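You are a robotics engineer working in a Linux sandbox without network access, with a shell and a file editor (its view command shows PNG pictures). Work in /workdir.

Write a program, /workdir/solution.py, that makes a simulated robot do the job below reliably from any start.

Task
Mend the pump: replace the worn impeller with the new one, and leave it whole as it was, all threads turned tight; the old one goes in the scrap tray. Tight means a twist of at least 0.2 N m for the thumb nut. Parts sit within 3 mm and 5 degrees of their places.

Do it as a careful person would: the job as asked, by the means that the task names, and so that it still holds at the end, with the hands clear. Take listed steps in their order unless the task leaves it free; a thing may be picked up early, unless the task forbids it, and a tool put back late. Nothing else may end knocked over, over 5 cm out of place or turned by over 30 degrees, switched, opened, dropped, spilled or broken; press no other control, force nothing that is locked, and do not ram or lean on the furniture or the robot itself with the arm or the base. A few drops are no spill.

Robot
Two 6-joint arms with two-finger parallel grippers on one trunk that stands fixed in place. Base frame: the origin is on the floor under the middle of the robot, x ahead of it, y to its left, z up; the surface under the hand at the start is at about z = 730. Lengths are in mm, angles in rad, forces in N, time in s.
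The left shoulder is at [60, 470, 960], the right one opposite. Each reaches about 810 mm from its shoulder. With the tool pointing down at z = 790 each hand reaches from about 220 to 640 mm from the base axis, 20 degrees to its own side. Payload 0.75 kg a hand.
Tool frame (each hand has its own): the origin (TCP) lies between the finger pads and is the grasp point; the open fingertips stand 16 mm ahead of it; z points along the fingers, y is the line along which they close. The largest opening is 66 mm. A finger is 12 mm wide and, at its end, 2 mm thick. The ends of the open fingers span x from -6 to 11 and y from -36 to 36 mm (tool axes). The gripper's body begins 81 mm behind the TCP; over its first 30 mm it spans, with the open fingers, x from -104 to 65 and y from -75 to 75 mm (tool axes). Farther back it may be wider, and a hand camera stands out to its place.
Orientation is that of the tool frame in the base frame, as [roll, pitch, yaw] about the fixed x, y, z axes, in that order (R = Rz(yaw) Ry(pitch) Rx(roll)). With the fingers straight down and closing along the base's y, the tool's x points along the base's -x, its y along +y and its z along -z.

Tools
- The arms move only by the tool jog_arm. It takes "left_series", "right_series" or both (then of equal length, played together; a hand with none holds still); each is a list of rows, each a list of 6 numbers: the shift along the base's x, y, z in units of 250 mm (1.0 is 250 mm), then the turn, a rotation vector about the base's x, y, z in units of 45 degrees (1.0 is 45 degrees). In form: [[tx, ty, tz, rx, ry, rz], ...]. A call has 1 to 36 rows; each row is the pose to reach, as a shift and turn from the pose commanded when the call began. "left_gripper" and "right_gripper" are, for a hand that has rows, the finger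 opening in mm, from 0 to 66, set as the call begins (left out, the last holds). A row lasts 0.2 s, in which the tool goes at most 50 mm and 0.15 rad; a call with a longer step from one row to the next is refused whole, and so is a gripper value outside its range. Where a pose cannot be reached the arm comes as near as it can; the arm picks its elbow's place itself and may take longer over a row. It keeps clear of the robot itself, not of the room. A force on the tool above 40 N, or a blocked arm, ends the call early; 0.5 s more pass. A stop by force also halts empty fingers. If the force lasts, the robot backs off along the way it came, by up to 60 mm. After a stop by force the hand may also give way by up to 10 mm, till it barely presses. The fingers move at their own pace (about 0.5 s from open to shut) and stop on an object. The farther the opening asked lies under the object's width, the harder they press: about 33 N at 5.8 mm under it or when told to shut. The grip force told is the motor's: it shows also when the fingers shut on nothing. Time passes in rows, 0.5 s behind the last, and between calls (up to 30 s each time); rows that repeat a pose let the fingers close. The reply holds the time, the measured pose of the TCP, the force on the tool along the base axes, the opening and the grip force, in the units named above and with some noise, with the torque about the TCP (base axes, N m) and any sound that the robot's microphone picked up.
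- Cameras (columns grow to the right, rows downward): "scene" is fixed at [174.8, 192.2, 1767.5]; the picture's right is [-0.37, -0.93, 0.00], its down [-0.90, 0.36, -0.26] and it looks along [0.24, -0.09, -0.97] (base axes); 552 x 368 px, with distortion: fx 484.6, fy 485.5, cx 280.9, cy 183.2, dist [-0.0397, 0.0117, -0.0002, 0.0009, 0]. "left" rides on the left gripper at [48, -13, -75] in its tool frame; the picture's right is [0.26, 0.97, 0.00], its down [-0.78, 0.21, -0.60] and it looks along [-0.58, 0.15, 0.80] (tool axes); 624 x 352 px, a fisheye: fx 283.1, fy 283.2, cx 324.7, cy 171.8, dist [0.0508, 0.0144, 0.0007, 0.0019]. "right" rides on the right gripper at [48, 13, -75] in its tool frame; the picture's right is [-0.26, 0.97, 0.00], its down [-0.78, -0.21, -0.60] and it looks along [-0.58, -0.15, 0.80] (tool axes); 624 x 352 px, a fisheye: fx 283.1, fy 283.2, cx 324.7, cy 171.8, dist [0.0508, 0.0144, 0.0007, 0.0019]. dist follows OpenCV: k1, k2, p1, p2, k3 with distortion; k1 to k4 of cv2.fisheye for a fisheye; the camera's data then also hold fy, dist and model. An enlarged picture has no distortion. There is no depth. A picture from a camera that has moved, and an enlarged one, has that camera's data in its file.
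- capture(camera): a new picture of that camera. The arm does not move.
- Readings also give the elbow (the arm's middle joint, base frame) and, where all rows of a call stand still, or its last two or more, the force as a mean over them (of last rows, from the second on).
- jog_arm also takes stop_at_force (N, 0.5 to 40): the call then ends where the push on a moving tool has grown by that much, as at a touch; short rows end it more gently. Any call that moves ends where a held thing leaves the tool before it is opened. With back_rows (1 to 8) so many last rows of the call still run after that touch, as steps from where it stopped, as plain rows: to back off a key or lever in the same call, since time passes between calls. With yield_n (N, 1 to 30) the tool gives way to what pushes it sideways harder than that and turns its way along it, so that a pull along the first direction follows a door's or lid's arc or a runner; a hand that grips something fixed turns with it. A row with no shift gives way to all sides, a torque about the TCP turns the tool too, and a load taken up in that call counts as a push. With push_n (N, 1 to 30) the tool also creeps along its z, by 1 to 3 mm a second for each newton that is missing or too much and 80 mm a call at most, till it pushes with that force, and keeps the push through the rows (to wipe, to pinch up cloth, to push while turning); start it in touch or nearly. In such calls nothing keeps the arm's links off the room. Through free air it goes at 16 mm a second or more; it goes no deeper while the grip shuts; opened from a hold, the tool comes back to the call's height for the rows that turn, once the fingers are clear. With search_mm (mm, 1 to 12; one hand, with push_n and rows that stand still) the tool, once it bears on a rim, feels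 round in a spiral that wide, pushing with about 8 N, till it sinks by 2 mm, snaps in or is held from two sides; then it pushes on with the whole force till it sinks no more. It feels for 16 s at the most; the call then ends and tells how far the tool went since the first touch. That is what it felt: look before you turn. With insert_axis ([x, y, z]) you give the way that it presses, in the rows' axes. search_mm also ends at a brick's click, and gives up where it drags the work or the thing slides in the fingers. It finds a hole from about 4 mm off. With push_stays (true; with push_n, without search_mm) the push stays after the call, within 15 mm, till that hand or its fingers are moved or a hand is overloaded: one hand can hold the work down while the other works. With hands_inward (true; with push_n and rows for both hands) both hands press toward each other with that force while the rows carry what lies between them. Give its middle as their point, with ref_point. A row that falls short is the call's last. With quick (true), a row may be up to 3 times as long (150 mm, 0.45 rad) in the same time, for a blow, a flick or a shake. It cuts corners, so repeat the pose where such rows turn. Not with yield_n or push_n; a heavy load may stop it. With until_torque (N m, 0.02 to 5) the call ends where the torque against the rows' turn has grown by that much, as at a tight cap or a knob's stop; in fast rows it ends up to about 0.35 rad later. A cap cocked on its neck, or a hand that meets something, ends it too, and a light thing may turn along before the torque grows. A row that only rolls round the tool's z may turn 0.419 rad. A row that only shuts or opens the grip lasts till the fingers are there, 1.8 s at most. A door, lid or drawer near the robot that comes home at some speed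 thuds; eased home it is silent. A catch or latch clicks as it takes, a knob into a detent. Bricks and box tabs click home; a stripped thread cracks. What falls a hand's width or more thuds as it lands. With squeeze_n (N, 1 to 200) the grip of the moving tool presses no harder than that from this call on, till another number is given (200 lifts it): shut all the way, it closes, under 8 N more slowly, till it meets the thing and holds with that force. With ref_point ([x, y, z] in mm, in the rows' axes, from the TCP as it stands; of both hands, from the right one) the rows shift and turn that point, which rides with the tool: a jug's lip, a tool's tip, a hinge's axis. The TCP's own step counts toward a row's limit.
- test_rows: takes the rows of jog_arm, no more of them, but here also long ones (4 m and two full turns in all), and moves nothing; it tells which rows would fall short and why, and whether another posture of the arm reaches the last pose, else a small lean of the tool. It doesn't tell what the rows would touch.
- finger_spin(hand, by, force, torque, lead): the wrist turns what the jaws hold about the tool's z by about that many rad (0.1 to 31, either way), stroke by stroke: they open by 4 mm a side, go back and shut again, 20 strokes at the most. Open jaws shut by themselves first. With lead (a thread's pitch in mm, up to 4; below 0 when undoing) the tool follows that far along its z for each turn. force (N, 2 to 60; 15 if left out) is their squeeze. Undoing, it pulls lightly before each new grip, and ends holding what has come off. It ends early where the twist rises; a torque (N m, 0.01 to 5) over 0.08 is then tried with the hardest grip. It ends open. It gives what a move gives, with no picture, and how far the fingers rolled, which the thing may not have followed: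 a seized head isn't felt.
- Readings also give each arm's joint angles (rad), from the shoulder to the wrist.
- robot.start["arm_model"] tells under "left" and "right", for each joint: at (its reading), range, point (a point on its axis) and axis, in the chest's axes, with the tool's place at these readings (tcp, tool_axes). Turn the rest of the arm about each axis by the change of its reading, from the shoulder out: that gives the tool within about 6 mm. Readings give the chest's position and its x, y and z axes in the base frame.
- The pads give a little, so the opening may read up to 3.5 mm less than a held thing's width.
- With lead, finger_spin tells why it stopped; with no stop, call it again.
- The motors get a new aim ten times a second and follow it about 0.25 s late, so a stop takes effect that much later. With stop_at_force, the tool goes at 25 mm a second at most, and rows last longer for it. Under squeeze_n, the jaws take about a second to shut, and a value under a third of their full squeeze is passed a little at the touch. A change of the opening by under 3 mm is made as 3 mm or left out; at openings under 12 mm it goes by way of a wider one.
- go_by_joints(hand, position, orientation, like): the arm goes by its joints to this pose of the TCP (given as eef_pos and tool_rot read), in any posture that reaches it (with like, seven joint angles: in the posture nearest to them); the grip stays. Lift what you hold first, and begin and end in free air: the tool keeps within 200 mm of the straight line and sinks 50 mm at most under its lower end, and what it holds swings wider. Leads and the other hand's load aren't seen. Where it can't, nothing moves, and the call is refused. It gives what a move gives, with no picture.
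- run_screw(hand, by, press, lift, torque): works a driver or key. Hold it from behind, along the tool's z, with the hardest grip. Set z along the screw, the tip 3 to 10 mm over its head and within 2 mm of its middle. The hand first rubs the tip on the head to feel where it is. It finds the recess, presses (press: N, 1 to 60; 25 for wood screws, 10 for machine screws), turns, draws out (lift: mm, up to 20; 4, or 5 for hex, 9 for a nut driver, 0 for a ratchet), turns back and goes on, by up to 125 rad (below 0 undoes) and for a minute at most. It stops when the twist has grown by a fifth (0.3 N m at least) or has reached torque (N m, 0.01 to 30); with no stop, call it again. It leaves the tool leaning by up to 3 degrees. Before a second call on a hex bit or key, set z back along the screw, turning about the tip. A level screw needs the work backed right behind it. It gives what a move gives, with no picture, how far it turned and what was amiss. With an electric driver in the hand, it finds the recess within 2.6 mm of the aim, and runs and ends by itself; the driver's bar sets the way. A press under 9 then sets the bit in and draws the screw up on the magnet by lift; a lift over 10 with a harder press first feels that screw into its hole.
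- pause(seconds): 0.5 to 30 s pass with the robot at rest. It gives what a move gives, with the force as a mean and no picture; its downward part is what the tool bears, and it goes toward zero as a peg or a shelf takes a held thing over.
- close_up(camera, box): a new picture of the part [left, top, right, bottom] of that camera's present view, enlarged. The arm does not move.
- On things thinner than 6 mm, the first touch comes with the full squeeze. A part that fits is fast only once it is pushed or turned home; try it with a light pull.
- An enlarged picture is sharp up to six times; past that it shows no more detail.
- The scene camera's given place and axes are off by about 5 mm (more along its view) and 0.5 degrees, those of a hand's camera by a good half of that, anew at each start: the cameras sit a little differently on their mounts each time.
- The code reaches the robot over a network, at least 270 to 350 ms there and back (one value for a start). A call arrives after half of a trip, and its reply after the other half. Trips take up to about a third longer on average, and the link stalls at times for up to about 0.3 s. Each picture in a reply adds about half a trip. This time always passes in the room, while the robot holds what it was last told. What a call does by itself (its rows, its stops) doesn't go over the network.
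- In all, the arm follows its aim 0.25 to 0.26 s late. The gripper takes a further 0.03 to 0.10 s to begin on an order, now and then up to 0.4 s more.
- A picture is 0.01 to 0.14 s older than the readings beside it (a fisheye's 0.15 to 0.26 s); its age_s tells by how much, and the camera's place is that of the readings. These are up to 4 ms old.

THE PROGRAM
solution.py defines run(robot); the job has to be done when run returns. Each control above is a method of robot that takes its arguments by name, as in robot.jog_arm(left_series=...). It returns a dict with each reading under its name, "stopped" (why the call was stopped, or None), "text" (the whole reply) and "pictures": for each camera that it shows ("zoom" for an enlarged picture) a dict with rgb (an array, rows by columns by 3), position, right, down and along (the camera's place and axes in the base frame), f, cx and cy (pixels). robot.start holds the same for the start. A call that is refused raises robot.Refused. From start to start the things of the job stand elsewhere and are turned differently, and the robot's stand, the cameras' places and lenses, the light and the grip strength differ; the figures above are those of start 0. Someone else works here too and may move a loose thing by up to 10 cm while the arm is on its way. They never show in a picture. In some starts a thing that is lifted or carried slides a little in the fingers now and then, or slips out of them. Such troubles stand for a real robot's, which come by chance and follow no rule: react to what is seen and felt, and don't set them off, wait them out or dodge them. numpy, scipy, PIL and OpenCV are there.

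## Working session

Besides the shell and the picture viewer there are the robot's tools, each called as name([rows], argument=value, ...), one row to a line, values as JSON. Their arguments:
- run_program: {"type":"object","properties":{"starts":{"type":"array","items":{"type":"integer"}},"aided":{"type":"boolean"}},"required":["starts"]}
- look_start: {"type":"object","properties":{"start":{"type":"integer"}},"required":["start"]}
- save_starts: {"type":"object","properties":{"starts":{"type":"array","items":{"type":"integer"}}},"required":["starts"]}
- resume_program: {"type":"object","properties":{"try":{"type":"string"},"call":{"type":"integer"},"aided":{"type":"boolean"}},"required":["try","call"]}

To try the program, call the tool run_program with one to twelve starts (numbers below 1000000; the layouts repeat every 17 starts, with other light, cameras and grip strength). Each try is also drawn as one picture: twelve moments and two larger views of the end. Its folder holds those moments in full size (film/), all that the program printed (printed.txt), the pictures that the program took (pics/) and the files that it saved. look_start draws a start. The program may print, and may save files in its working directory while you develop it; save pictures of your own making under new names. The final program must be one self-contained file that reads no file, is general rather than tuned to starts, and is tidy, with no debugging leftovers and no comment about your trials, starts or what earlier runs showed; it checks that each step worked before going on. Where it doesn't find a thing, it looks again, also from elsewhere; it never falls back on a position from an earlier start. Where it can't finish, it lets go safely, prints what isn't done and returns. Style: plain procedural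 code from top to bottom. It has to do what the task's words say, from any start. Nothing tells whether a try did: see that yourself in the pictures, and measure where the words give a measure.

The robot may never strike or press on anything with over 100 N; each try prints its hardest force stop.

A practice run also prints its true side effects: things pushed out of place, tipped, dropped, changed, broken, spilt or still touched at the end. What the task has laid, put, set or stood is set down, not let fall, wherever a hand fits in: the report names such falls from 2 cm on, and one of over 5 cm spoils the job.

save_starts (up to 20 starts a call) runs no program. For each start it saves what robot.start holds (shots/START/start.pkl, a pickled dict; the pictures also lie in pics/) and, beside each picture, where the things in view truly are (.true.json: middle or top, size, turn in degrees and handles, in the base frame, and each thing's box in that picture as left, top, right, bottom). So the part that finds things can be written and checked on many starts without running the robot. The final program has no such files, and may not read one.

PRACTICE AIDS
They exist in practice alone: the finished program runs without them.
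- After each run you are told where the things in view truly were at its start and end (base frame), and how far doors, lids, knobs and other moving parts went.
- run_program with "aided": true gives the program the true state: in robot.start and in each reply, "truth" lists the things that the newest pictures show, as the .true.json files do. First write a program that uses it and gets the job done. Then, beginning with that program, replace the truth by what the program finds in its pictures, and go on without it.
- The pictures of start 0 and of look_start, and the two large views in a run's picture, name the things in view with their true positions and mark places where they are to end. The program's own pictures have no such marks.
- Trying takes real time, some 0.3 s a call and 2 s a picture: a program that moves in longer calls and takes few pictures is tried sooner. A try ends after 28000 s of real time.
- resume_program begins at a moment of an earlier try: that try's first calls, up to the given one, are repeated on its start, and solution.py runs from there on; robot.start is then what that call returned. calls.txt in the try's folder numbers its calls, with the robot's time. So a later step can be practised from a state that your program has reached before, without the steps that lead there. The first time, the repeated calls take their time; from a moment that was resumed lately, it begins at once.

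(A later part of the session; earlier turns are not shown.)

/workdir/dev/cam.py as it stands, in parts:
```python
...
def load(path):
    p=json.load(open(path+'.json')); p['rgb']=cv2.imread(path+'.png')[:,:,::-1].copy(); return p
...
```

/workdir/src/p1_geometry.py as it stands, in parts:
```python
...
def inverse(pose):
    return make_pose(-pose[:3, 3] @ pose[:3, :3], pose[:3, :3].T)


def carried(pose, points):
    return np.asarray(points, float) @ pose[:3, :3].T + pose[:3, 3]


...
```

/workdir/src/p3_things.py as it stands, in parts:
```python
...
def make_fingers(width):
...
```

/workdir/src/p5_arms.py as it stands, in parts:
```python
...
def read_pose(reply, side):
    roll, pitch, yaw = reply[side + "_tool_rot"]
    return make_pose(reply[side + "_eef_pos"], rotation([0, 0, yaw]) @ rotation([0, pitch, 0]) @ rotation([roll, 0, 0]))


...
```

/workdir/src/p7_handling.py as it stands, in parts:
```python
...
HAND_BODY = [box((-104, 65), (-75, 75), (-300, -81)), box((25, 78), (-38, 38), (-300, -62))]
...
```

```bash
cd /workdir; cat dev2/wrap.py | head -150; cat dev2/full.py dev2/drop.py; cat dev2/off.py
```

```text
# ================================================================ DEV ONLY
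import pickle, time, traceback, os, copy
np.set_printoptions(precision=2, suppress=True, linewidth=170)
LOG, FITS = [], []
DEV = Record(n=0, t=0, fits=0, draw=False, last=None, bench=None)
D6 = np.array([1, 1, 1, 57.3, 57.3, 57.3])


class Proxy:
    def __init__(s, robot):
        s.r = robot; s.start = robot.start; s.Refused = robot.Refused
        s.note('start', {}, robot.start)
    def note(s, name, kw, r):
        DEV.t = r.get('t', DEV.t); DEV.last = r
        d = {k: v for k, v in r.items() if k not in ('pictures',)}
        d['pictures'] = {c: {k: v for k, v in p.items() if k != 'rgb'} for c, p in r.get('pictures', {}).items()}
        for p in r.get('pictures', {}).values(): p['n'] = DEV.n
        LOG.append(dict(n=DEV.n, name=name, kw=kw, r=d))
        if r.get('stopped'): say('STOP', r['stopped'])
        for line in r.get('text', '').split('\n'):
            if name != 'start' and any(w in line for w in ('sound', 'reach', 'heard', 'slip', 'slid', 'left the')): say('TEXT', line)
    def __getattr__(s, name):
        if name.startswith('__'): raise AttributeError(name)
        f = getattr(s.r, name)
        def g(**kw):
            r = f(**kw); DEV.n += 1; s.note(name, kw, r); return r
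        return g


def say(*a):
    with open('dev.txt', 'a') as f: print('[%d %.0fs]' % (DEV.n, DEV.t), *a, file=f)


def tr(name):
    name = name.split()[-1] if 'impeller' not in name else name
    return [(*t['centre'], t['yaw'], t['tilt']) for t in DEV.last.get('truth', []) if 'centre' in t and t['name'].endswith(name)]


def p6(T):
    return '(%.1f %.1f %.1f | h %.1f tilt %.1f %.1f)' % (*T[:3, 3], np.degrees(heading_of(T) if T[2, 2] > 0 else np.arctan2(-T[1, 0], -T[0, 0])), *np.degrees(T[:2, 2]))


_make_view = make_view
def make_view(picture, *a, **k):
    v = _make_view(picture, *a, **k); v.n = picture.get('n', 0); return v


_fit = fit
def fit(view, thing, others, spread, reach=12, find_edges=visible_edges):
    r = _fit(view, thing, others, spread, reach, find_edges); DEV.fits += 1
    name = getattr(thing, 'name', 'fingers')
    say('  fit', DEV.fits, name, 'share %.2f n %d' % (r.share, r.count), p6(r.pose), 'moved', difference(r.pose, thing.pose) * D6, tr(name) or '')
    b = DEV.bench
    if b is not None and name != 'fingers':
        FITS.append(dict(k=DEV.fits, n=view.n, name=name, pose=thing.pose.copy(), spread=spread, reach=reach, view=view.pose.copy(), result=r, truth=tr(name),
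                         fingers=[(f.pose.copy()) for f in view.hiding if f.name == 'fingers'], widths=(b.left.width, b.right.width), held=[a.held and a.held.name for a in (b.left, b.right)],
                         state={t.name: (None if t.pose is None else t.pose.copy(), t.seated, (np.eye(4) if t.seat is None else t.seat.copy())) for t in [b.pump, b.tray, *b.parts]}))
    return r


def _st(arm): return 'F %s T %s w %.1f %.0f' % (arm.force, arm.torque, arm.width, arm.squeeze)
_move, _settle, _roll, _feel, _setf, _cal, _mb = move, settle, roll, feel_for_hole, set_fingers, calibrate, make_bench
def make_bench(robot):
    DEV.bench = _mb(robot); return DEV.bench
def move(arm, goal, *a, **k):
    r = _move(arm, goal, *a, **k)
    say('    move', arm.side, p6(goal), 'off', -difference(goal, tool_pose(arm)) * D6, _st(arm))
    return r
def settle(arm, goal, *a, **k):
    n = DEV.n; r = _settle(arm, goal, *a, **k)
    say('    settle', DEV.n - n, 'off', -difference(goal, tool_pose(arm)) * D6, 'trim', arm.trim * 1e3)
    return r
def roll(arm, end, opening=None, *a, **k):
    r = _roll(arm, end, opening, *a, **k); say('    roll %.3f at %.3f' % (end, arm.joints[5]), opening, tool_pose(arm)[:3, 3] - DEV.bench.pump.pose[:3, 3], _st(arm)); return r
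def feel_for_hole(arm, goal, *a):
    r = _feel(arm, goal, *a); say('    FEEL', a, 'off', -difference(goal, tool_pose(arm)) * D6, _st(arm)); return r
def set_fingers(arm, opening, *a):
    r = _setf(arm, opening, *a); say('    fingers', opening, _st(arm)); return r
def calibrate(arm, bench):
    _cal(arm, bench); say('calib', arm.side, np.degrees(arm.offsets), arm.shift, difference(arm.mount, arm.given_mount) * D6)


def _traced(name):
    f = globals()[name]
    def g(*a, **k):
        say(name.upper(), *[getattr(x, 'name', None) or x.side for x in a if hasattr(x, 'name') or hasattr(x, 'side')])
        try: return f(*a, **k)
        except RuntimeError as e:
            if not hasattr(e, 'told'): say('TROUBLE in', name, e); e.told = 1
            raise
    globals()[name] = g
for _n in ('pick', 'park', 'scrap', 'insert', 'install', 'undo', 'tighten', 'search', 'set_down', 'check_grasp', 'spot_from_afar', 'spot_from_hand', 'recover', 'is_on_seat', 'press_home', 'pull_tight', 'fasten', 'take_off', 'take_off_nut', 'survey', 'withdraw'):
    if _n in globals(): _traced(_n)


def checkpoint(tag, bench):
    keep = bench.robot
    for a in (bench, bench.left, bench.right): a.robot = None
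    pickle.dump((DEV.n, bench), open('state_%s.pkl' % tag, 'wb'))
    for a in (bench, bench.left, bench.right): a.robot = keep
    say('CHECKPOINT', tag, 'call', DEV.n)


_attempt = attempt
def attempt(bench, step, *a):
    DEV.step = getattr(DEV, 'step', -1) + 1
    checkpoint('%02d' % DEV.step, bench)
    return _attempt(bench, step, *a)


def restore(path, robot):
    DEV.n, bench = pickle.load(open(path, 'rb'))
    for a in (bench, bench.left, bench.right): a.robot = robot
    DEV.bench = bench
    return bench


def dev_main(main):
    def run(robot):
        try: main(Proxy(robot))
        except Exception:
            say(traceback.format_exc()); print(traceback.format_exc()[-400:])
        finally: pickle.dump(LOG, open('log.pkl', 'wb')); pickle.dump(FITS, open('fits.pkl', 'wb'))
    return run

run = dev_main(run)

# ---- drop injector
RNG = np.random.default_rng()
DROP = Record(at=None, rows=0, step=-1, p=0.85)
_play = play
def play(arm, aims, opening=None):
    if arm.held and DROP.step != DEV.step:
        DROP.step, DROP.rows = DEV.step, 0
        DROP.at = None if RNG.random() > (0.35 if arm.held.name in ('hub cap', 'strainer') else 0.8) else int(RNG.integers(3, 14) if RNG.random() < 0.2 else RNG.integers(10, 40))
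    if arm.held and DROP.at is not None and is_small(arm.held) and DEV.step in (8, 11) and not getattr(arm.held, 'tumbled', 0):
        if tool_pose(arm)[2, 3] < 900: return _play(arm, aims, opening)
        part, DROP.at = arm.held, None; part.tumbled = 1
        here = tool_pose(arm)
        move(arm, turning_pose(arm, here[:3, 3], 0)); move(arm, turning_pose(arm, here[:3, 3] - 40 * UP, -RNG.uniform(1.1, 1.55)))
        say('DROP', part.name, 'row', 0, 'from', p6(inverse(DEV.bench.pump.pose) @ part.pose))
        arm.held = None; set_fingers(arm, 40); move(arm, here)
        arm.held = part; part.pose = tool_pose(arm) @ arm.grasp; arm.squeeze = 0
        raise RuntimeError("the %s slipped out of the fingers" % part.name)
    if not arm.held or DROP.at is None or DROP.rows + len(aims) < DROP.at:
        DROP.rows += len(aims)
        return _play(arm, aims, opening)
    k, DROP.at = max(DROP.at - DROP.rows, 1), None
    _play(arm, aims[:k], opening)
    part = arm.held
    say('DROP', part.name, 'row', DROP.rows + k, 'from', p6(inverse(DEV.bench.pump.pose) @ part.pose))
    arm.held = None
    _play(arm, [aims[min(k + i, len(aims) - 1)] for i in (0, 1, 1)], arm.width + 5)
    if part.width < 60: send(arm, np.zeros((1, 6)), arm.aim, max(part.width + 3, arm.width))
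    arm.held = part; part.pose = tool_pose(arm) @ arm.grasp
    arm.squeeze = 0
    raise RuntimeError("the %s slipped out of the fingers" % part.name)
_recover2 = recover
def recover(bench):
    if bench.arm.held and bench.arm.squeeze == 0: DEV.lost = bench.arm.held
    _recover2(bench)
    if getattr(DEV, 'lost', None):
        say('FOUND', DEV.lost.name, p6(DEV.lost.pose), 'tilt %.0f' % np.degrees(tilt_of(DEV.lost.pose)), tr(DEV.lost.name)); DEV.lost = None
run = dev_main(run)
# offline helpers: load pictures of a run as views
import glob,pickle,json,os,sys
exec(''.join(open(f).read() for f in sorted(glob.glob('/workdir/src/p*.py'))))
np.set_printoptions(precision=2,suppress=True,linewidth=170)
def load_run(run):
    L=pickle.load(open(run+'/log.pkl','rb'))
    files=sorted(glob.glob(run+'/pics/*.png'),key=lambda f:int(os.path.basename(f).split('_')[0]))
    files=[f for f in files if not os.path.basename(f).startswith('000')]
    P=[l for l in L[1:] if l['r']['pictures']]
    assert len(P)==len(files),(len(P),len(files))
    out={}; w={}
    for l in L:
        for s in('left','right'):
            if s+'_grip_width' in l['r']: w[s]=l['r'][s+'_grip_width']
        l['w']=dict(w)
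    for l,f in zip(P,files):
        p=dict(list(l['r']['pictures'].values())[0]); p['file']=f; p['w']=l['w']; p['n']=l['n']; p['camera']=l['kw']['camera']; p['truth']=l['r'].get('truth')
        out[int(os.path.basename(f).split('_')[0])]=p
    return out
def rgb(p):
    p=dict(p); p['rgb']=cv2.imread(p['file'])[:,:,::-1].copy(); return p
def arm_view(arm,p):
    p=rgb(p); arm.width=p['w'][arm.side]
    tool=make_pose(-arm.camera_shift)@given_pose(p)@inverse(arm.given_mount)
    arm.joints=joints_for(arm,tool)
    return hand_view(arm,p)
def rectify(view,centre,half,px=8,tick=5):
    s=np.arange(-half*px,half*px+1)/px
    g=np.stack([*np.meshgrid(-s,-s)[::-1],np.zeros((len(s),)*2)],-1)+centre
    im=np.clip(255*(np.clip(sample(view.image,project(view,g)),0,255)/255)**0.7,0,255).astype(np.uint8)[:,:,::-1].copy()
    for k in range(-(half//tick)*tick,half+1,tick):
        c=int((k+half)*px); m=int(half*px)
        cv2.line(im,(c,m-4),(c,m+4),(0,0,255) if k%(2*tick)==0 else (255,0,0),1); cv2.line(im,(m-4,c),(m+4,c),(0,0,255) if k%(2*tick)==0 else (255,0,0),1)
    return im
def circ(view,centre,r0,dr=1.2):
    """fit a level circle at centre height: returns centre shift and radius"""
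    c=np.array(centre,float); r=r0
    for it in range(3):
        d=np.c_[circle(1,120),np.zeros(120)]; o=np.arange(-dr,dr+1e-6,dr/30)
        pts=c+d[:,None]*(r+o)[None,:,None]
        uv=project(view,pts); pr=sample(view.image,uv); s=length(pr[:,2:]-pr[:,:-2]); k=s.argmax(1); e=o[1:-1][k]; w=np.minimum(s.max(1),np.percentile(s.max(1),60))*in_picture(view,uv[:,30])*(k>0)*(k<len(o)-3)
        w=w*np.isinf(cast(view.hiding,view.pose[:3,3],unit(pts[:,30]-view.pose[:3,3]))[0])
        A=np.c_[d[:,:2],np.ones(120)]; x=np.zeros(3)
        for sc in (1,.5,.25,.12,.12):
            ww=w/(1+((e-A@x)/sc)**2)**2; x=np.linalg.solve(A.T@(A*ww[:,None])+1e-6*np.eye(3),A.T@(ww*e))
        c[:2]+=x[:2]; r+=x[2]
    return np.r_[c[:2]-np.array(centre)[:2],r,np.mean((np.abs(e-A@x)<.15)&(w>0))]
def grid(ims,cols,out='/workdir/v.png'):
    H=max(i.shape[0] for i in ims); W=max(i.shape[1] for i in ims)
    o=np.zeros((H*((len(ims)+cols-1)//cols),W*cols,3),np.uint8)
    for k,i in enumerate(ims): o[k//cols*H:k//cols*H+i.shape[0],k%cols*W:k%cols*W+i.shape[1]]=i
    cv2.imwrite(out,o)
class _R:
    start=pickle.load(open('/workdir/shots/0/start.pkl','rb'))
_runs={}
def records(run):
    if run not in _runs: _runs[run]=({p['n']:p for p in load_run(run).values()},pickle.load(open(run+'/fits.pkl','rb')))
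    return _runs[run][1]
def rebuild(run,f):
    records(run); p=rgb(_runs[run][0][f['n']]); b=make_bench(_R)
    for t in [b.pump,b.tray,*b.parts]:
        t.pose,t.seated,seat=f['state'][t.name]
        if hasattr(t,'seat'): t.seat=seat
    b.ground=make_ground(b.pump.pose); hid=[]
    for T in f['fingers']:
        g=make_fingers(f['widths'][p['camera']=='right']); g.pose=T; hid.append(g)
    v=make_view(p,f['view'],hid); v.camera=p['camera']; v.file=p['file']
    t=assembly(b) if f['name']=='pump' else [t for t in [b.tray,*b.parts] if t.name==f['name']][0]
    return v,b,Record(**{**vars(t),'pose':f['pose']})
def overlay(view,thing,oth,k=None,crop=True,label=''):
    k=k or (2 if view.grain==1 else 1)
    im=cv2.resize((255*(np.clip(view.image,0,255)/255)**.75).astype(np.uint8),None,fx=k,fy=k,interpolation=cv2.INTER_CUBIC)
    e=visible_edges(view,thing,oth)
    if len(e.points):
        uv=project(view,carried(thing.pose,e.points)); tg,w=match_edges(view,uv,e,2)
        for u,t,n,ww in zip(uv,tg,e.normals,w):
            good=ww>0 and abs((t-u)@n)<view.grain
            cv2.circle(im,tuple(np.round(((u+.5)*k-.5)*16).astype(int).tolist()),24,(0,255,0) if good else (255,0,0),-1,cv2.LINE_AA,4)
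        if crop:
            lo=np.maximum(uv.min(0)*k-30,0).astype(int); hi=(uv.max(0)*k+30).astype(int); im=im[lo[1]:hi[1],lo[0]:hi[0]]
            s=460/max(im.shape[:2]); im=cv2.resize(im,None,fx=s,fy=s,interpolation=cv2.INTER_AREA if s<1 else cv2.INTER_CUBIC)
    im=im[:,:,::-1].copy(); cv2.putText(im,label,(3,14),cv2.FONT_HERSHEY_SIMPLEX,.45,(0,255,255),1); return im
def refit(run,f,draw=False,spread=None):
    v,b,t=rebuild(run,f); oth=[b.ground,*others(b,t)]
    r=best_fit(v,b,t,[t.pose],spread or f['spread'])
    r.moved=difference(r.pose,t.pose)*[1,1,1,57.3,57.3,57.3] if hasattr(r,'pose') else np.zeros(6)
    if draw: r.im=overlay(v,Record(**{**vars(t),'pose':getattr(r,'pose',t.pose)}),oth,label='%s #%d %.2f n%d'%(run[5:],f['k'],r.share,r.count))
    return r
```

```bash
cd /workdir; grep -n -E "SLANT|TROUBLE|TURN_OVER|TEXT|STOP" runs/055_start175/dev.txt | cut -c1-180 | tail -60; cat runs/055_start175/printed.txt; grep -h "meet the robot" runs/*/dev.txt | wc -l;  grep -l "meet the robot" runs/*/dev.txt
```

```text
435:[363 802s]   SLANT left (1, -1) 8.1
436:[363 802s]   SLANT right (1, -1) -31.1
437:[363 802s]   SLANT left (1, -1) 8.1
441:[365 805s]   SLANT left (1, -1) 8.1
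442:[365 805s]   SLANT left (1, -1) 8.1
443:[365 805s]   SLANT left [np.float64(1.0)] 15.6
446:[367 810s] TEXT left hand out of reach, approached as far as the arm can: row 5 (row 5: the arm would meet the robot's body; short by 5.0 mm and 0.0 rad)
447:[368 811s] TROUBLE in turn_over the left arm fell short: out of reach
454:[371 818s] TURN_OVER worn impeller
455:[371 818s]   SLANT left (1, -1) 8.1
456:[371 818s]   SLANT right (1, -1) -31.9
457:[371 818s]   SLANT left (1, -1) 8.1
461:[373 821s]   SLANT left (1, -1) 8.0
462:[373 821s]   SLANT left (1, -1) 8.0
463:[373 821s]   SLANT left [np.float64(1.0)] 15.6
466:[375 826s] TEXT left hand out of reach, approached as far as the arm can: row 5 (row 5: the arm would meet the robot's body; short by 6.0 mm and 0.0 rad)
467:[376 827s] TROUBLE in turn_over the left arm fell short: out of reach
474:[379 834s] TURN_OVER worn impeller
475:[379 834s]   SLANT left (1, -1) 8.0
476:[379 834s]   SLANT right (1, -1) -30.6
477:[379 834s]   SLANT left (1, -1) 8.0
481:[381 837s]   SLANT left (1, -1) 7.9
482:[381 837s]   SLANT left (1, -1) 7.9
483:[381 837s]   SLANT left [np.float64(1.0)] 15.6
486:[383 842s] TEXT left hand out of reach, approached as far as the arm can: row 4 (row 4: the arm would meet the robot's body; short by 3.0 mm and 0.0 rad)
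487:[384 843s] TROUBLE in turn_over the left arm fell short: out of reach
489:[384 843s] TURN_OVER worn impeller
490:[384 843s]   SLANT left (1, -1) -0.2
491:[384 843s]   SLANT right (1, -1) -33.6
492:[384 843s]   SLANT left (1, -1) -0.2
500:[389 858s]   SLANT left (1, -1) 0.2
501:[389 858s]   SLANT left (1, -1) 0.2
502:[389 858s]   SLANT left [np.float64(-1.0)] 10.6
514:[395 875s] STOP stopped in row 8 (left hand): the held thing left the tool; the commanded pose is now the measured one
515:[395 875s] TEXT stopped in row 8 (left hand): the held thing left the tool; the commanded pose is now the measured one
516:[396 876s] TROUBLE in turn_over the left arm fell short: stopped in row 8 (left hand): the held thing left the tool; the commanded pose is now the measured one
523:[399 882s] TURN_OVER worn impeller
524:[399 882s]   SLANT left (1, -1) 0.2
525:[399 882s]   SLANT right (1, -1) -33.9
526:[399 882s]   SLANT left (1, -1) 0.2
544:[402 887s] TROUBLE in turn_over the worn impeller is not where it was
581:[407 899s] TURN_OVER worn impeller
582:[407 899s]   SLANT left (1, -1) -84.5
583:[407 899s]   SLANT right (1, -1) -16.4
604:[416 924s]   SLANT right (1, -1) -15.7
610:[419 932s]   SLANT right (1, -1) 1.0
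611:[419 932s]   SLANT right (1, -1) 1.0
612:[419 932s]   SLANT right [np.float64(1.0)] 15.4
664:[435 971s] TURN_OVER worn impeller
665:[435 971s]   SLANT left (1, -1) 4.8
666:[435 971s]   SLANT right (1, -1) -14.8
669:[436 979s]   SLANT left (1, -1) 4.8
687:[439 989s] TROUBLE in turn_over the worn impeller is not where it was
724:[444 1001s] TURN_OVER worn impeller
725:[444 1001s]   SLANT left (1, -1) 14.6
726:[444 1001s]   SLANT right (1, -1) 15.0
729:[445 1009s]   SLANT right (1, -1) 15.0
735:[448 1018s]   SLANT right (1, -1) 14.3
736:[448 1018s]   SLANT right (1, -1) 14.3
737:[448 1018s]   SLANT right [np.float64(1.0)] 15.6
Trouble: the left arm fell short: out of reach.
Trouble: the left arm fell short: out of reach.
Trouble: the left arm fell short: out of reach.
Trouble: the left arm fell short: out of reach.
Trouble: the left arm fell short: out of reach.
Trouble: the left arm fell short: out of reach.
Trouble: the left arm fell short: out of reach.
Trouble: the left arm fell short: out of reach.
0.7 False left (298.7 9.7 763.8 | h 179.9 tilt 0.2 0.2) 3.14 [(304.0, 11.0, 753.0, -5.0, 180)]
Trouble: the left arm fell short: out of reach.
Trouble: the left arm fell short: out of reach.
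Trouble: the left arm fell short: out of reach.
Trouble: the left arm fell short: out of reach.
Trouble: the left arm fell short: out of reach.
Trouble: the left arm fell short: out of reach.
Trouble: the left arm fell short: out of reach.
Trouble: the left arm fell short: out of reach.
0.7 False left (298.5 9.6 764.2 | h 180.0 tilt 0.3 0.1) 3.14 [(304.0, 11.0, 753.0, -5.0, 180)]
Trouble: the left arm fell short: out of reach.
Trouble: the left arm fell short: out of reach.
Trouble: the left arm fell short: out of reach.
Trouble: the left arm fell short: out of reach.
Trouble: the left arm fell short: out of reach.
Trouble: the left arm fell short: out of reach.
Trouble: the left arm fell short: out of reach.
Trouble: the left arm fell short: out of reach.
0.7 False left (298.4 9.8 763.8 | h 179.9 tilt 0.3 0.3) 3.13 [(304.0, 11.0, 753.0, -5.0, 180)]
Trouble: the left arm fell short: stopped in row 8 (left hand): the held thing left the tool; the commanded pose is now the measured one.
Trouble: the worn impeller is not where it was.
0.8 True right (291.5 6.9 764.1 | h -179.3 tilt 0.0 0.0) 3.14 [(297.0, 10.0, 753.0, -15.0, 180)]
Trouble: the worn impeller is not where it was.
0.7 True right (288.9 17.3 741.5 | h 0.1 tilt 0.0 0.0) 0.00 [(294.0, 20.0, 753.0, 90.0, 0)]
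44
runs/047_start140/dev.txt
runs/047_start141/dev.txt
runs/047_start148/dev.txt
runs/054_start175/dev.txt
runs/055_start175/dev.txt
```

```bash
cd /workdir; time python3 dev2/t_cov.py
```

```text
153 0.8 [424. 231.] worn -170@130:6/14  -150@140:8/6  -135@170:-2*/-42*  -115@160:6/7  -90@250:-38/16
153 0.7 [424. 231.] worn -170@130:12/15  -150@140:12/13  -135@170:8/3  -115@160:13/15  -90@250:-33/16
154 0.8 [431. 134.] worn -170@130:4/10  -150@140:8/6  -135@170:-2*/-46  -115@160:10/11  -90@140:11/14
154 0.7 [431. 134.] worn -170@130:12/11*  -150@140:13/13  -135@170:7*/4  -115@160:16/16  -90@140:16/16
155 0.8 [524. 136.] worn -170@130:16/16  -150@140:16/16  -135@170:16/16  -115@250:2*/-11  -90@140:9/10
155 0.7 [524. 136.] worn -170@130:16/16  -150@140:16/16  -135@170:16/16  -115@250:5*/-7  -90@140:16/14
156 0.8 [485. 130.] worn -170@130:16/12*  -150@140:13/11*  -135@170:10*/15  -115@250:14/16  -90@250:-86/16
156 0.7 [485. 130.] worn -170@130:16/14  -150@140:16/16  -135@170:16/16  -115@250:16/16  -90@250:-41/16
158 0.8 [436. 131.] worn -170@130:5/10  -150@140:7/6  -135@170:1*/-46  -115@160:13/14  -90@140:10/15
158 0.7 [436. 131.] worn -170@130:13/10  -150@140:14/13  -135@170:10*/6  -115@160:16/16  -90@140:16/16
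161 0.8 [431. 119.] worn -170@130:6/10  -150@140:7/6  -135@170:3*/-27  -115@160:9/11  -90@140:9/16
161 0.7 [431. 119.] worn -170@130:14/11*  -150@140:15/14  -135@170:7*/4  -115@160:16/16  -90@140:16/16
153 0.8 [424. 231.] cover 30@250:-62*/-99  60@180:16/-99  90@250:-5*/-99  120@250:13/-99
155 0.8 [524. 136.] cover 30@250:-55*/-99  60@180:15/-99  90@250:16/-99  120@250:16/-99
156 0.8 [485. 130.] cover 30@250:-58*/-99  60@180:8/-99  90@250:16/-99  120@250:11/-99
158 0.8 [436. 131.] cover 30@250:-58*/-99  60@180:-22/-99  90@250:16/-99  120@250:-2/-99
real	0m39.152s
user	1m16.346s
sys	0m0.175s
```

```bash
cd /workdir; for r in 140 141 148; do echo == $r; grep -n -B3 -A2 "meet the robot" runs/047_start$r/dev.txt | cut -c1-200 | head -30; done; sed -n 489,545p runs/055_start175/dev.txt | grep -v "  fit" | cut -c1-200
```

```text
== 140
308-[194 441s] CHECK_GRASP left
309-[195 441s]   fit 94 hub cap share 1.00 n 36 (258.8 424.5 782.0 | h 45.4 tilt 12.6 50.9) moved [-0.52  0.02  0.36  0.08 -0.01  0.14] [(269.0, 432.0, 780.0, -2.0, 66)]
310-[195 441s]   fit 95 hub cap share 1.00 n 36 (258.8 424.4 782.0 | h 44.3 tilt 12.1 51.4) moved [-0.52 -0.    0.34  1.08  0.12  0.61] [(269.0, 432.0, 780.0, -2.0, 66)]
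311:[196 443s] TEXT left hand out of reach, approached as far as the arm can: row 2 (row 2: the arm would meet the robot's body; short by 3.0 mm and 0.0 rad)
312-[197 444s] TROUBLE in set_down the left arm fell short: out of reach
313-[197 444s] RECOVER
--
320-[200 452s] CHECK_GRASP left
321-[201 452s]   fit 96 hub cap share 1.00 n 34 (258.2 424.1 782.7 | h 45.0 tilt 12.6 51.0) moved [-0.    0.01  0.03  0.03 -0.    0.03] [(268.0, 432.0, 780.0, -2.0, 66)]
322-[201 452s]   fit 97 hub cap share 1.00 n 35 (258.2 424.2 782.6 | h 43.9 tilt 12.0 51.6) moved [ 0.    0.05 -0.01  1.07  0.16  0.66] [(268.0, 432.0, 780.0, -2.0, 66)]
323:[202 453s] TEXT left hand out of reach, approached as far as the arm can: row 1 (row 1: the arm would meet the robot's body; short by 4.0 mm and 0.0 rad)
324-[203 454s] TROUBLE in set_down the left arm fell short: out of reach
325-[203 454s] RECOVER
--
334-[207 462s]   fit 99 hub cap share 0.97 n 33 (257.2 425.3 782.0 | h 44.1 tilt 12.1 51.4) moved [0.   0.02 0.01 0.74 0.18 0.57] [(267.0, 433.0, 780.0, -2.0, 66)]
335-[208 464s]     move left (257.3 423.3 786.7 | h 80.2 tilt 6.0 34.6) off [ 0.53 -1.33 -0.13 -0.16 -0.11 -0.3 ] F [-1.1  1.   0.1] T [-0.06  0.02 -0.07] w 16.4 34
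336-[209 466s]     move left (257.3 423.3 775.7 | h 80.2 tilt 6.0 34.6) off [ 1.49 -0.87 -0.67 -0.08 -0.32  0.21] F [-1.1  1.2  0.6] T [-0.01 -0.01 -0.05] w 16.4 33
337:[210 467s] TEXT left hand out of reach, approached as far as the arm can: row 1 (row 1: the arm would meet the robot's body; short by 7.0 mm and 0.0 rad)
338-[211 468s] TROUBLE in set_down the left arm fell short: out of reach
339-[211 468s] RECOVER
--
347-[215 476s]   fit 100 hub cap share 1.00 n 34 (257.4 425.1 781.9 | h 45.1 tilt 12.3 51.1) moved [-0.   -0.    0.04  0.    0.01  0.18] [(267.0, 433.0, 779.0, -2.0, 66)]
348-[215 476s]   fit 101 hub cap share 0.97 n 32 (257.4 425.1 781.9 | h 44.5 tilt 12.0 51.4) moved [-0.   -0.02  0.04  0.51  0.18  0.47] [(267.0, 433.0, 779.0, -2.0, 66)]
349-[215 476s]   fit 102 hub cap share 1.00 n 34 (257.4 425.1 781.8 | h 44.2 tilt 11.9 51.5) moved [0.   0.   4.02 0.8  0.19 0.6 ] [(267.0, 433.0, 779.0, -2.0, 66)]
350:[216 478s] TEXT left hand out of reach, approached as far as the arm can: row 1 (row 1: the arm would meet the robot's body; short by 5.0 mm and 0.017 rad)
351-[217 479s] TROUBLE in set_down the left arm fell short: out of reach
352-[217 479s] RECOVER
--
360-[221 487s]   fit 103 hub cap share 1.00 n 34 (258.0 425.9 782.1 | h 45.2 tilt 12.1 51.1) moved [0.02 0.03 0.01 0.02 0.   0.12] [(268.0, 434.0, 780.0, -2.0, 66)]
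361-[221 487s]   fit 104 hub cap share 0.97 n 32 (258.0 425.8 782.1 | h 44.5 tilt 11.8 51.4) moved [0.02 0.02 0.01 0.58 0.15 0.44] [(268.0, 434.0, 780.0, -2.0, 66)]
== 141
739-[465 1006s]     move left (274.0 216.2 798.4 | h 42.7 tilt 25.8 23.8) off [-2.03 -0.66  2.24 -0.37 -0.07  0.12] F [-2.1  1.9 -0.2] T [ 0.   -0.07  0.03] w 65.9 0
740-[466 1006s]   fit 255 hub cap share 0.97 n 70 (277.8 223.8 754.0 | h -179.5 tilt 0.7 1.1) moved [-1.16  2.95  2.27  1.61 -0.04  0.01] [(281.0, 218.0, 749.0, -129.0, 180)]
741-[467 1008s]     move left (272.9 219.3 774.7 | h 42.9 tilt 25.8 23.9) off [-0.64 -1.05  0.7  -0.19 -0.05 -0.06] F [ 0.3 -0.4 -0.6] T [-0.06  0.   -0.03] w 30.8 0
742:[468 1010s] TEXT left hand out of reach, approached as far as the arm can: row 2 (row 2: the arm would meet the robot's body; short by 5.0 mm and 0.0 rad)
743-[469 1011s] TROUBLE in pick the left arm fell short: out of reach
744-[469 1011s] RECOVER
--
751-[473 1020s]     move left (272.9 219.3 800.7 | h 42.9 tilt 25.8 23.9) off [-0.22 -2.66  0.56 -0.26 -0.12  0.12] F [ 0.4 -2.2 -0.6] T [0.11 0.03 0.09] w 65.9 0
752-[474 1020s]   fit 256 hub cap share 0.97 n 70 (277.9 223.8 753.9 | h -179.5 tilt 0.7 1.0) moved [ 0.14  0.03 -0.06 -0.03 -0.02  0.03] [(281.0, 218.0, 749.0, -129.0, 180)]
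753-[475 1023s]     move left (273.0 219.3 774.6 | h 42.9 tilt 25.7 23.9) off [ 0.28 -0.53 -0.72  0.03  0.17  0.17] F [ 0.5  1.9 -0.9] T [-0.13  0.   -0.1 ] w 30.8 0
754:[476 1024s] TEXT left hand out of reach, approached as far as the arm can: row 2 (row 2: the arm would meet the robot's body; short by 8.0 mm and 0.0 rad)
755-[477 1025s] TROUBLE in pick the left arm fell short: out of reach
756-[477 1025s] RECOVER
--
763-[481 1035s]     move left (273.0 219.3 800.6 | h 42.9 tilt 25.7 23.9) off [ 1.8  -0.43  0.73 -0.17  0.14  0.03] F [-0.8  2.6  0.6] T [-0.08  0.01 -0.08] w 65.9 0
764-[482 1035s]   fit 257 hub cap share 0.97 n 70 (277.6 223.7 754.2 | h -179.2 tilt 0.7 1.0) moved [-0.26 -0.11  0.26 -0.02 -0.03  0.28] [(281.0, 218.0, 749.0, -129.0, 180)]
765-[483 1037s]     move left (272.8 219.2 774.9 | h 42.8 tilt 25.8 23.9) off [ 0.95 -0.91  0.19 -0.03  0.04  0.16] F [-0.1  2.   0. ] T [-0.08  0.07  0.  ] w 30.8 0
766:[484 1039s] TEXT left hand out of reach, approached as far as the arm can: row 2 (row 2: the arm would meet the robot's body; short by 6.0 mm and 0.0 rad)
767-[485 1040s] TROUBLE in pick the left arm fell short: out of reach
768-[485 1040s] RECOVER
--
775-[489 1049s]     move left (272.8 219.2 800.9 | h 42.8 tilt 25.8 23.9) off [-0.34  0.42 -0.7  -0.01  0.11  0.04] F [0.  2.2 0. ] T [-0.09  0.03 -0.09] w 65.9 0
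776-[490 1049s]   fit 258 hub cap share 0.99 n 71 (278.0 223.4 753.9 | h -179.1 tilt 0.8 1.0) moved [ 0.32 -0.26 -0.29 -0.02 -0.02  0.07] [(281.0, 218.0, 749.0, -129.0, 180)]
777-[491 1051s]     move left (273.1 218.9 774.6 | h 42.8 tilt 25.8 23.9) off [ 0.64 -0.53 -0.6  -0.02  0.03  0.15] F [-0.8  1.7 -0.4] T [-0.12  0.04 -0.09] w 30.8 0
778:[492 1053s] TEXT left hand out of reach, approached as far as the arm can: row 2 (row 2: the arm would meet the robot's body; short by 7.0 mm and 0.0 rad)
779-[493 1054s] TROUBLE in pick the left arm fell short: out of reach
780-[493 1054s] RECOVER
--
787-[497 1063s]     move left (273.1 218.9 800.6 | h 42.8 tilt 25.8 23.9) off [ 1.39 -2.2   0.44 -0.15 -0.18 -0.  ] F [-0.8  0.9 -1. ] T [-0.06  0.02 -0.06] w 65.9 0
788-[498 1063s]   fit 259 hub cap share 0.96 n 71 (277.8 223.7 754.3 | h -179.1 tilt 0.7 1.0) moved [-0.2   0.31  0.39 -0.02  0.01  0.  ] [(281.0, 218.0, 749.0, -129.0, 180)]
== 148
614-[360 789s]     move left (257.2 462.0 799.0 | h 92.4 tilt 1.4 -35.1) off [ 0.63  0.31  2.22  0.09 -0.28 -0.06] F [-1.1 -0.3  3.2] T [-0.02 -0.01 -0.02] w 66.0 0
615-[361 789s]   fit 235 hub cap share 0.98 n 51 (258.9 458.6 751.3 | h -175.9 tilt -4.2 1.3) moved [ 1.42  3.43 -1.04  0.15  4.23  0.03] [(262.0, 455.0, 749.0, -47.0, 180)]
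616-[362 792s]     move left (258.1 465.4 772.0 | h 93.3 tilt 2.0 -35.1) off [ 0.49  0.66 -0.32  0.02 -0.05  0.12] F [-2.8 -0.8  2.4] T [ 0.01  0.   -0.04] w 30.9 0
617:[363 793s] TEXT left hand out of reach, approached as far as the arm can: row 1 (row 1: the arm would meet the robot's body; short by 6.0 mm and 0.0 rad)
618-[363 793s] TROUBLE in pick the left arm fell short: out of reach
619-[363 793s] RECOVER
--
627-[368 802s]   fit 236 hub cap share 0.98 n 49 (258.8 458.8 752.0 | h -176.2 tilt -7.5 -1.9) moved [-0.12  0.23  0.72 -3.22  3.37  0.04] [(262.0, 455.0, 749.0, -47.0, 180)]
628-[369 804s]     move left (261.6 467.9 814.0 | h 93.2 tilt 2.4 -34.6) off [ 1.74  0.99 -1.46  0.15  0.16  0.22] F [ 2.   0.3 -1.6] T [-0.08  0.   -0.04] w 66.0 0
629-[371 814s]     move left (254.5 452.8 814.0 | h 58.9 tilt 18.1 30.1) off [ 4.08  2.18 -0.68  0.2  -0.48 -0.16] F [ 2.5 -0.4 -1. ] T [-0.02  0.   -0.03] w 66.0 0
630:[372 816s] TEXT left hand out of reach, approached as far as the arm can: row 4 (row 4: the arm would meet the robot's body; short by 6.0 mm and 0.0 rad)
631-[373 817s] TROUBLE in pick the left arm fell short: out of reach
632-[373 817s] RECOVER
--
636-[376 823s] INSTALL hub cap
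637-[376 823s] PARK left hub cap
638-[376 823s] PICK left hub cap
639:[377 826s] TEXT left hand out of reach, approached as far as the arm can: row 8 (row 8: the arm would meet the robot's body; short by 4.0 mm and 0.0 rad)
640-[378 827s] TROUBLE in pick the left arm fell short: out of reach
641-[378 827s] RECOVER
--
671-[396 876s]     move left (257.4 461.5 814.0 | h 92.2 tilt 1.4 -35.1) off [-0.27  0.2  -0.16 -0.02  0.19 -0.04] F [ 0.3  0.  -0.7] T [ 0.13 -0.04  0.1 ] w 66.0 0
672-[397 878s]     move left (257.4 461.5 799.1 | h 92.2 tilt 1.4 -35.1) off [-1.14  0.38 -0.17  0.11  0.13 -0.05] F [ 0.5 -0.5 -1.2] T [ 0.08 -0.06  0.05] w 66.0 0
673-[398 878s]   fit 252 hub cap share 0.98 n 49 (258.8 458.6 751.6 | h -27.3 tilt -5.0 0.9) moved [ 1.21  3.95 -0.81 -0.29  5.21  0.16] [(262.0, 455.0, 749.0, -47.0, 180)]
674:[399 880s] TEXT left hand out of reach, approached as far as the arm can: row 4 (row 4: the arm would meet the robot's body; short by 5.0 mm and 0.0 rad)
675-[399 880s] TROUBLE in pick the left arm fell short: out of reach
676-[399 880s] RECOVER
--
690-[412 915s]     move left (257.9 461.7 814.0 | h 92.3 tilt 1.4 -35.1) off [ 4.26  0.16  0.85  0.08 -0.49 -0.46] F [ 1.7  1.  -0.5] T [-0.11  0.09 -0.06] w 66.0 0
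691-[413 916s]     move left (257.9 461.7 799.4 | h 92.3 tilt 1.4 -35.1) off [ 3.05  1.86  2.59 -0.03 -0.73 -0.1 ] F [-0.4 -0.3  1.2] T [-0.02  0.04 -0.02] w 66.0 0
[384 843s] TURN_OVER worn impeller
[384 843s]   SLANT left (1, -1) -0.2
[384 843s]   SLANT right (1, -1) -33.6
[384 843s]   SLANT left (1, -1) -0.2
[385 847s]     move left (280.8 45.1 924.0 | h -152.4 tilt 17.2 -32.7) off [ 1.61  1.83  0.54  0.01 -0.32  0.3 ] F [ 0.   0.4 -0.2] T [0.   0.02 0.  ] w 31.9 0
[385 847s]       joints [ 1.1   0.16  2.01 -0.11  0.27 -1.5 ]
[387 856s]     move left (284.2 37.3 924.0 | h 27.3 tilt 18.9 -36.5) off [-0.27 -0.15 -0.7  -0.07  0.12  0.12] F [-0.4 -0.1 -2.4] T [-0.08 -0.02  0.06] w 66.1 0
[387 856s]       joints [ 1.1   0.18  2.05 -0.05  0.12  1.59]
[388 858s]     move left (284.2 37.3 809.0 | h 27.3 tilt 18.9 -36.5) off [-0.34 -1.46 -0.83 -0.08  0.02  0.07] F [-0.3  0.3 -0.9] T [0.   0.   0.04] w 66.1 0
[388 858s]       joints [ 1.1   0.47  2.1  -0.05 -0.23  1.58]
[389 858s]   SLANT left (1, -1) 0.2
[389 858s]   SLANT left (1, -1) 0.2
[389 858s]   SLANT left [np.float64(-1.0)] 10.6
[390 861s]     move left (275.9 54.1 785.7 | h 27.3 tilt 18.9 -36.5) off [ 0.21 -0.55 -0.97 -0.03  0.17  0.2 ] F [ 0.9 -0.9 -1.1] T [ 0.04 -0.02 -0.05] w 31.9 0
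[390 861s]       joints [ 1.1   0.51  2.17 -0.06 -0.34  1.59]
[391 864s]     move left (284.4 37.5 767.5 | h 27.3 tilt 18.9 -36.5) off [-0.26  0.45  0.18  0.07 -0.05 -0.31] F [-1.2  0.9 -0.8] T [0.03 0.   0.  ] w 31.9 0
[391 864s]       joints [ 1.1   0.59  2.09 -0.07 -0.34  1.6 ]
[391 864s]     settle 0 off [-0.26  0.45  0.18  0.07 -0.05 -0.31] trim [ 0.3   2.78  0.86 -1.02 -0.4   0.41]
[392 868s]     move left (284.4 37.5 827.5 | h 27.3 tilt 18.9 -36.5) off [-1.21 -0.16 -2.22  0.31  0.25 -0.06] F [ 0.4 -2.9 -2.7] T [0.18 0.11 0.02] w 10.6 33
[392 868s]       joints [ 1.1   0.42  2.1  -0.06 -0.17  1.6 ]
[393 871s]     move left (284.4 37.5 964.0 | h 27.3 tilt 18.9 -36.5) off [-2.04  2.71 -3.74  0.63  0.42  0.03] F [-1.4  0.6 -4.1] T [-0.04 -0.02  0.  ] w 10.6 33
[393 871s]       joints [ 1.1   0.1   2.   -0.05  0.26  1.59]
[394 872s]     move left (285.7 22.0 960.3 | h 26.7 tilt 18.4 -36.7) off [-0.68  1.28 -1.49  0.34  0.21  0.  ] F [ 1.2  0.  -1.9] T [ 0.1   0.01 -0.01] w 10.6 33
[394 872s]       joints [ 1.11  0.15  1.94 -0.05  0.26  1.58]
[395 875s] STOP stopped in row 8 (left hand): the held thing left the tool; the commanded pose is now the measured one
[395 875s] TEXT stopped in row 8 (left hand): the held thing left the tool; the commanded pose is now the measured one
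[396 876s] TROUBLE in turn_over the left arm fell short: stopped in row 8 (left hand): the held thing left the tool; the commanded pose is now the measured one
[396 876s] RECOVER
[397 877s]     fingers 32.0 F [ 0.8 -0.3 -0.8] T [0.12 0.06 0.05] w 31.9 0
[398 880s]     move left (285.2 21.2 842.6 | h 27.0 tilt 18.6 -36.7) off [ 0.16 -1.    2.23 -0.12 -0.01 -0.01] F [ 0.9 -0.6 -0.3] T [0.09 0.04 0.06] w 31.9 0
[398 880s]       joints [ 1.12  0.4   2.04 -0.02 -0.1   1.56]
[399 882s]     move left (285.3 20.2 924.0 | h 27.0 tilt 18.6 -36.8) off [ 0.25 -0.16  2.46 -0.46  0.05  0.17] F [-0.5  0.3 -0.4] T [-0.06 -0.02  0.  ] w 31.9 0
[399 882s]       joints [ 1.12  0.22  1.99 -0.07  0.14  1.62]
[399 882s] TURN_OVER worn impeller
[399 882s]   SLANT left (1, -1) 0.2
[399 882s]   SLANT right (1, -1) -33.9
[399 882s]   SLANT left (1, -1) 0.2
[400 885s]     move left (284.4 37.5 926.5 | h 27.3 tilt 18.9 -36.5) off [ 0.99 -0.83  2.33 -0.18 -0.43 -0.18] F [-0.2 -1.7  0.3] T [ 0.08  0.01 -0.01] w 66.1 0
[400 885s]       joints [ 1.1   0.17  2.04 -0.06  0.13  1.58]
[401 887s]     move left (284.4 37.5 809.5 | h 27.3 tilt 18.9 -36.5) off [ 0.35 -0.88 -0.14  0.03  0.03 -0.15] F [-0.2  0.1 -0.7] T [-0.02 -0.01  0.04] w 66.1 0
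[401 887s]       joints [ 1.1   0.47  2.1  -0.07 -0.22  1.6 ]
[402 887s] TROUBLE in turn_over the worn impeller is not where it was
[402 887s] RECOVER
```

View /workdir/start0/pics/000_scene.png

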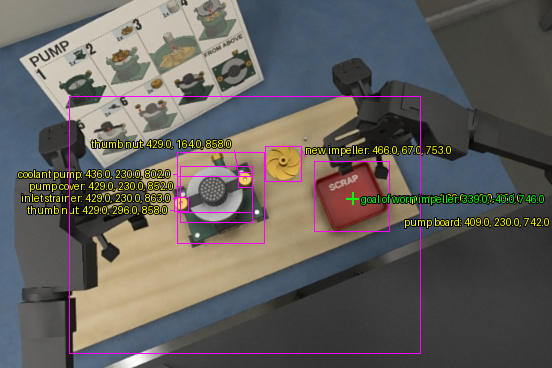

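```bash
cd /workdir; cat > dev2/t_stand.py <<'E'
exec(open('/workdir/dev2/off.py').read())
stand=np.array([(x,y,770.) for y in range(-480,481,10) for x in range(90,211,10)])
def cl(T,w):
    local=carried(inverse(T),stand); out=[]
    for s in HAND_BODY+make_fingers(w).solids:
        d=(local@s.planes[:,:3].T+s.planes[:,3]).max(1); out.append(d.min())
    return np.array(out)
for run in sorted(glob.glob('runs/04[7-9]*')+glob.glob('runs/05[1-5]*')):
    try: L=pickle.load(open(run+'/log.pkl','rb'))
    except Exception: continue
    best=None; ref=[]
    for l in L[1:]:
        if l['name']!='jog_arm': continue
        s='left' if 'left_series' in l['kw'] else 'right'
        T=read_pose(l['r'],s)
        if T[0,3]>380 or T[2,3]>830: continue
        c=cl(T,l['r'][s+'_grip_width'])
        if "robot's body" in l['r']['text']: ref.append((l['n'],c,T))
        elif best is None or c.min()<best[1].min(): best=(l['n'],c,T)
    if best and (best[1].min()<25 or ref): print(run[5:],'ok',best[0],best[1],best[2][:3,3],'x',best[2][:3,0],'z',best[2][:3,2])
    for r in ref[:3]: print('     refused',r[0],r[1],r[2][:3,3],'x',r[2][:3,0],'z',r[2][:3,2])
E
python3 dev2/t_stand.py
```

```text
047_start140 ok 209 [20.45  4.01  3.88 49.24] [261.8 421.7 770.9] x [-0.17 -0.79 -0.59] z [ 0.12  0.57 -0.81]
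     refused 196 [31.   14.51 13.08 51.46] [262.3 421.  784.8] x [-0.18 -0.79 -0.58] z [ 0.13  0.57 -0.81]
     refused 202 [31.24 14.93 14.13 51.99] [262.9 419.9 785.1] x [-0.18 -0.79 -0.58] z [ 0.13  0.57 -0.81]
     refused 210 [20.39  3.94  3.84 49.23] [261.9 421.6 770.9] x [-0.17 -0.79 -0.59] z [ 0.12  0.57 -0.81]
047_start141 ok 502 [15.6   0.41  2.19 47.62] [280.6 205.4 772. ] x [-0.58 -0.52 -0.63] z [ 0.5   0.39 -0.77]
     refused 468 [15.69  0.51  3.66 44.58] [280.2 204.4 771.4] x [-0.58 -0.51 -0.63] z [ 0.5   0.39 -0.77]
     refused 476 [17.27  1.08  4.33 45.84] [280.6 205.3 773.5] x [-0.58 -0.51 -0.63] z [ 0.49  0.4  -0.77]
     refused 484 [15.68  0.33  3.98 45.48] [281.9 204.7 772. ] x [-0.58 -0.51 -0.63] z [ 0.5   0.39 -0.77]
047_start142 ok 657 [16.58  0.36  4.08 48.82] [282.8 205.5 767.2] x [-0.56 -0.56 -0.61] z [ 0.43  0.43 -0.79]
047_start144 ok 413 [ 9.42 17.48 17.62 75.39] [313.6 335.6 761.1] x [-0.31 -0.72 -0.62] z [ 0.27  0.56 -0.78]
047_start145 ok 345 [75.38 59.94 45.88  3.15] [252.  -36.  770.8] x [-0.34  0.94  0.01] z [ 0.02  0.02 -1.  ]
047_start148 ok 364 [69.67 50.67 -0.65 48.96] [245.2 458.7 768.6] x [-0.05 -0.81  0.59] z [-0.06 -0.58 -0.81]
     refused 363 [69.79 50.79  2.46 45.12] [244.7 458.4 769. ] x [-0.05 -0.81  0.59] z [-0.06 -0.58 -0.81]
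     refused 372 [42.29 26.21 24.68 71.16] [273.3 441.4 807.8] x [-0.5  -0.59 -0.63] z [ 0.41  0.48 -0.78]
     refused 377 [52.51 36.48 38.2  77.29] [269.8 440.3 824.8] x [-0.49 -0.58 -0.65] z [ 0.43  0.49 -0.76]
048_start156 ok 265 [14.76 31.06 28.08 95.13] [339.8   7.1 772.6] x [-0.33 -0.66 -0.67] z [ 0.37  0.56 -0.74]
048_start162 ok 290 [76.44 58.93 65.31 17.34] [276.  -52.4 769.8] x [-0.38  0.93 -0.  ] z [ 0.03  0.01 -1.  ]
049_start165 ok 440 [11.84  6.38 15.51 68.34] [322.7 230.5 766.1] x [-0.6  -0.49 -0.64] z [ 0.5   0.39 -0.77]
049_start167 ok 251 [79.61 60.74  6.8  47.45] [ 257.5 -102.8  769.6] x [-0.43 -0.9  -0.  ] z [ 0.  0. -1.]
049_start173 ok 295 [15.32 28.81 26.77 88.14] [331.7   4.4 771.6] x [-0.34 -0.7  -0.63] z [ 0.34  0.53 -0.78]
049_start175 ok 85 [20.76 36.09 34.18 98.64] [351.7 292.9 767.3] x [-0.41 -0.66 -0.64] z [ 0.36  0.53 -0.77]
051_start168 ok 233 [ 2.29 11.63  5.92 63.1 ] [302.3  49.9 761. ] x [-0.81 -0.58  0.07] z [ 0.35 -0.58 -0.74]
054_start175 ok 214 [12.26 56.74 51.69 13.33] [274.2  50.5 785. ] x [0.95 0.3  0.02] z [ 0.22 -0.67 -0.7 ]
     refused 212 [12.45 56.74 51.01 16.92] [274.2  50.6 785. ] x [0.95 0.3  0.02] z [ 0.22 -0.67 -0.7 ]
055_start175 ok 391 [-0.88  8.75 -4.7  47.07] [278.9  30.  765.6] x [-0.91 -0.41 -0.01] z [ 0.3  -0.64 -0.7 ]
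     refused 208 [12.68 51.49 49.92 11.68] [277.3  36.8 775.1] x [0.91 0.42 0.02] z [ 0.28 -0.57 -0.77]
     refused 216 [12.51 51.14 50.18 11.31] [277.6  37.2 774.7] x [0.91 0.42 0.02] z [ 0.28 -0.58 -0.77]
     refused 224 [12.89 49.81 48.78 10.41] [276.9  38.6 774.3] x [0.91 0.42 0.02] z [ 0.28 -0.57 -0.77]
```

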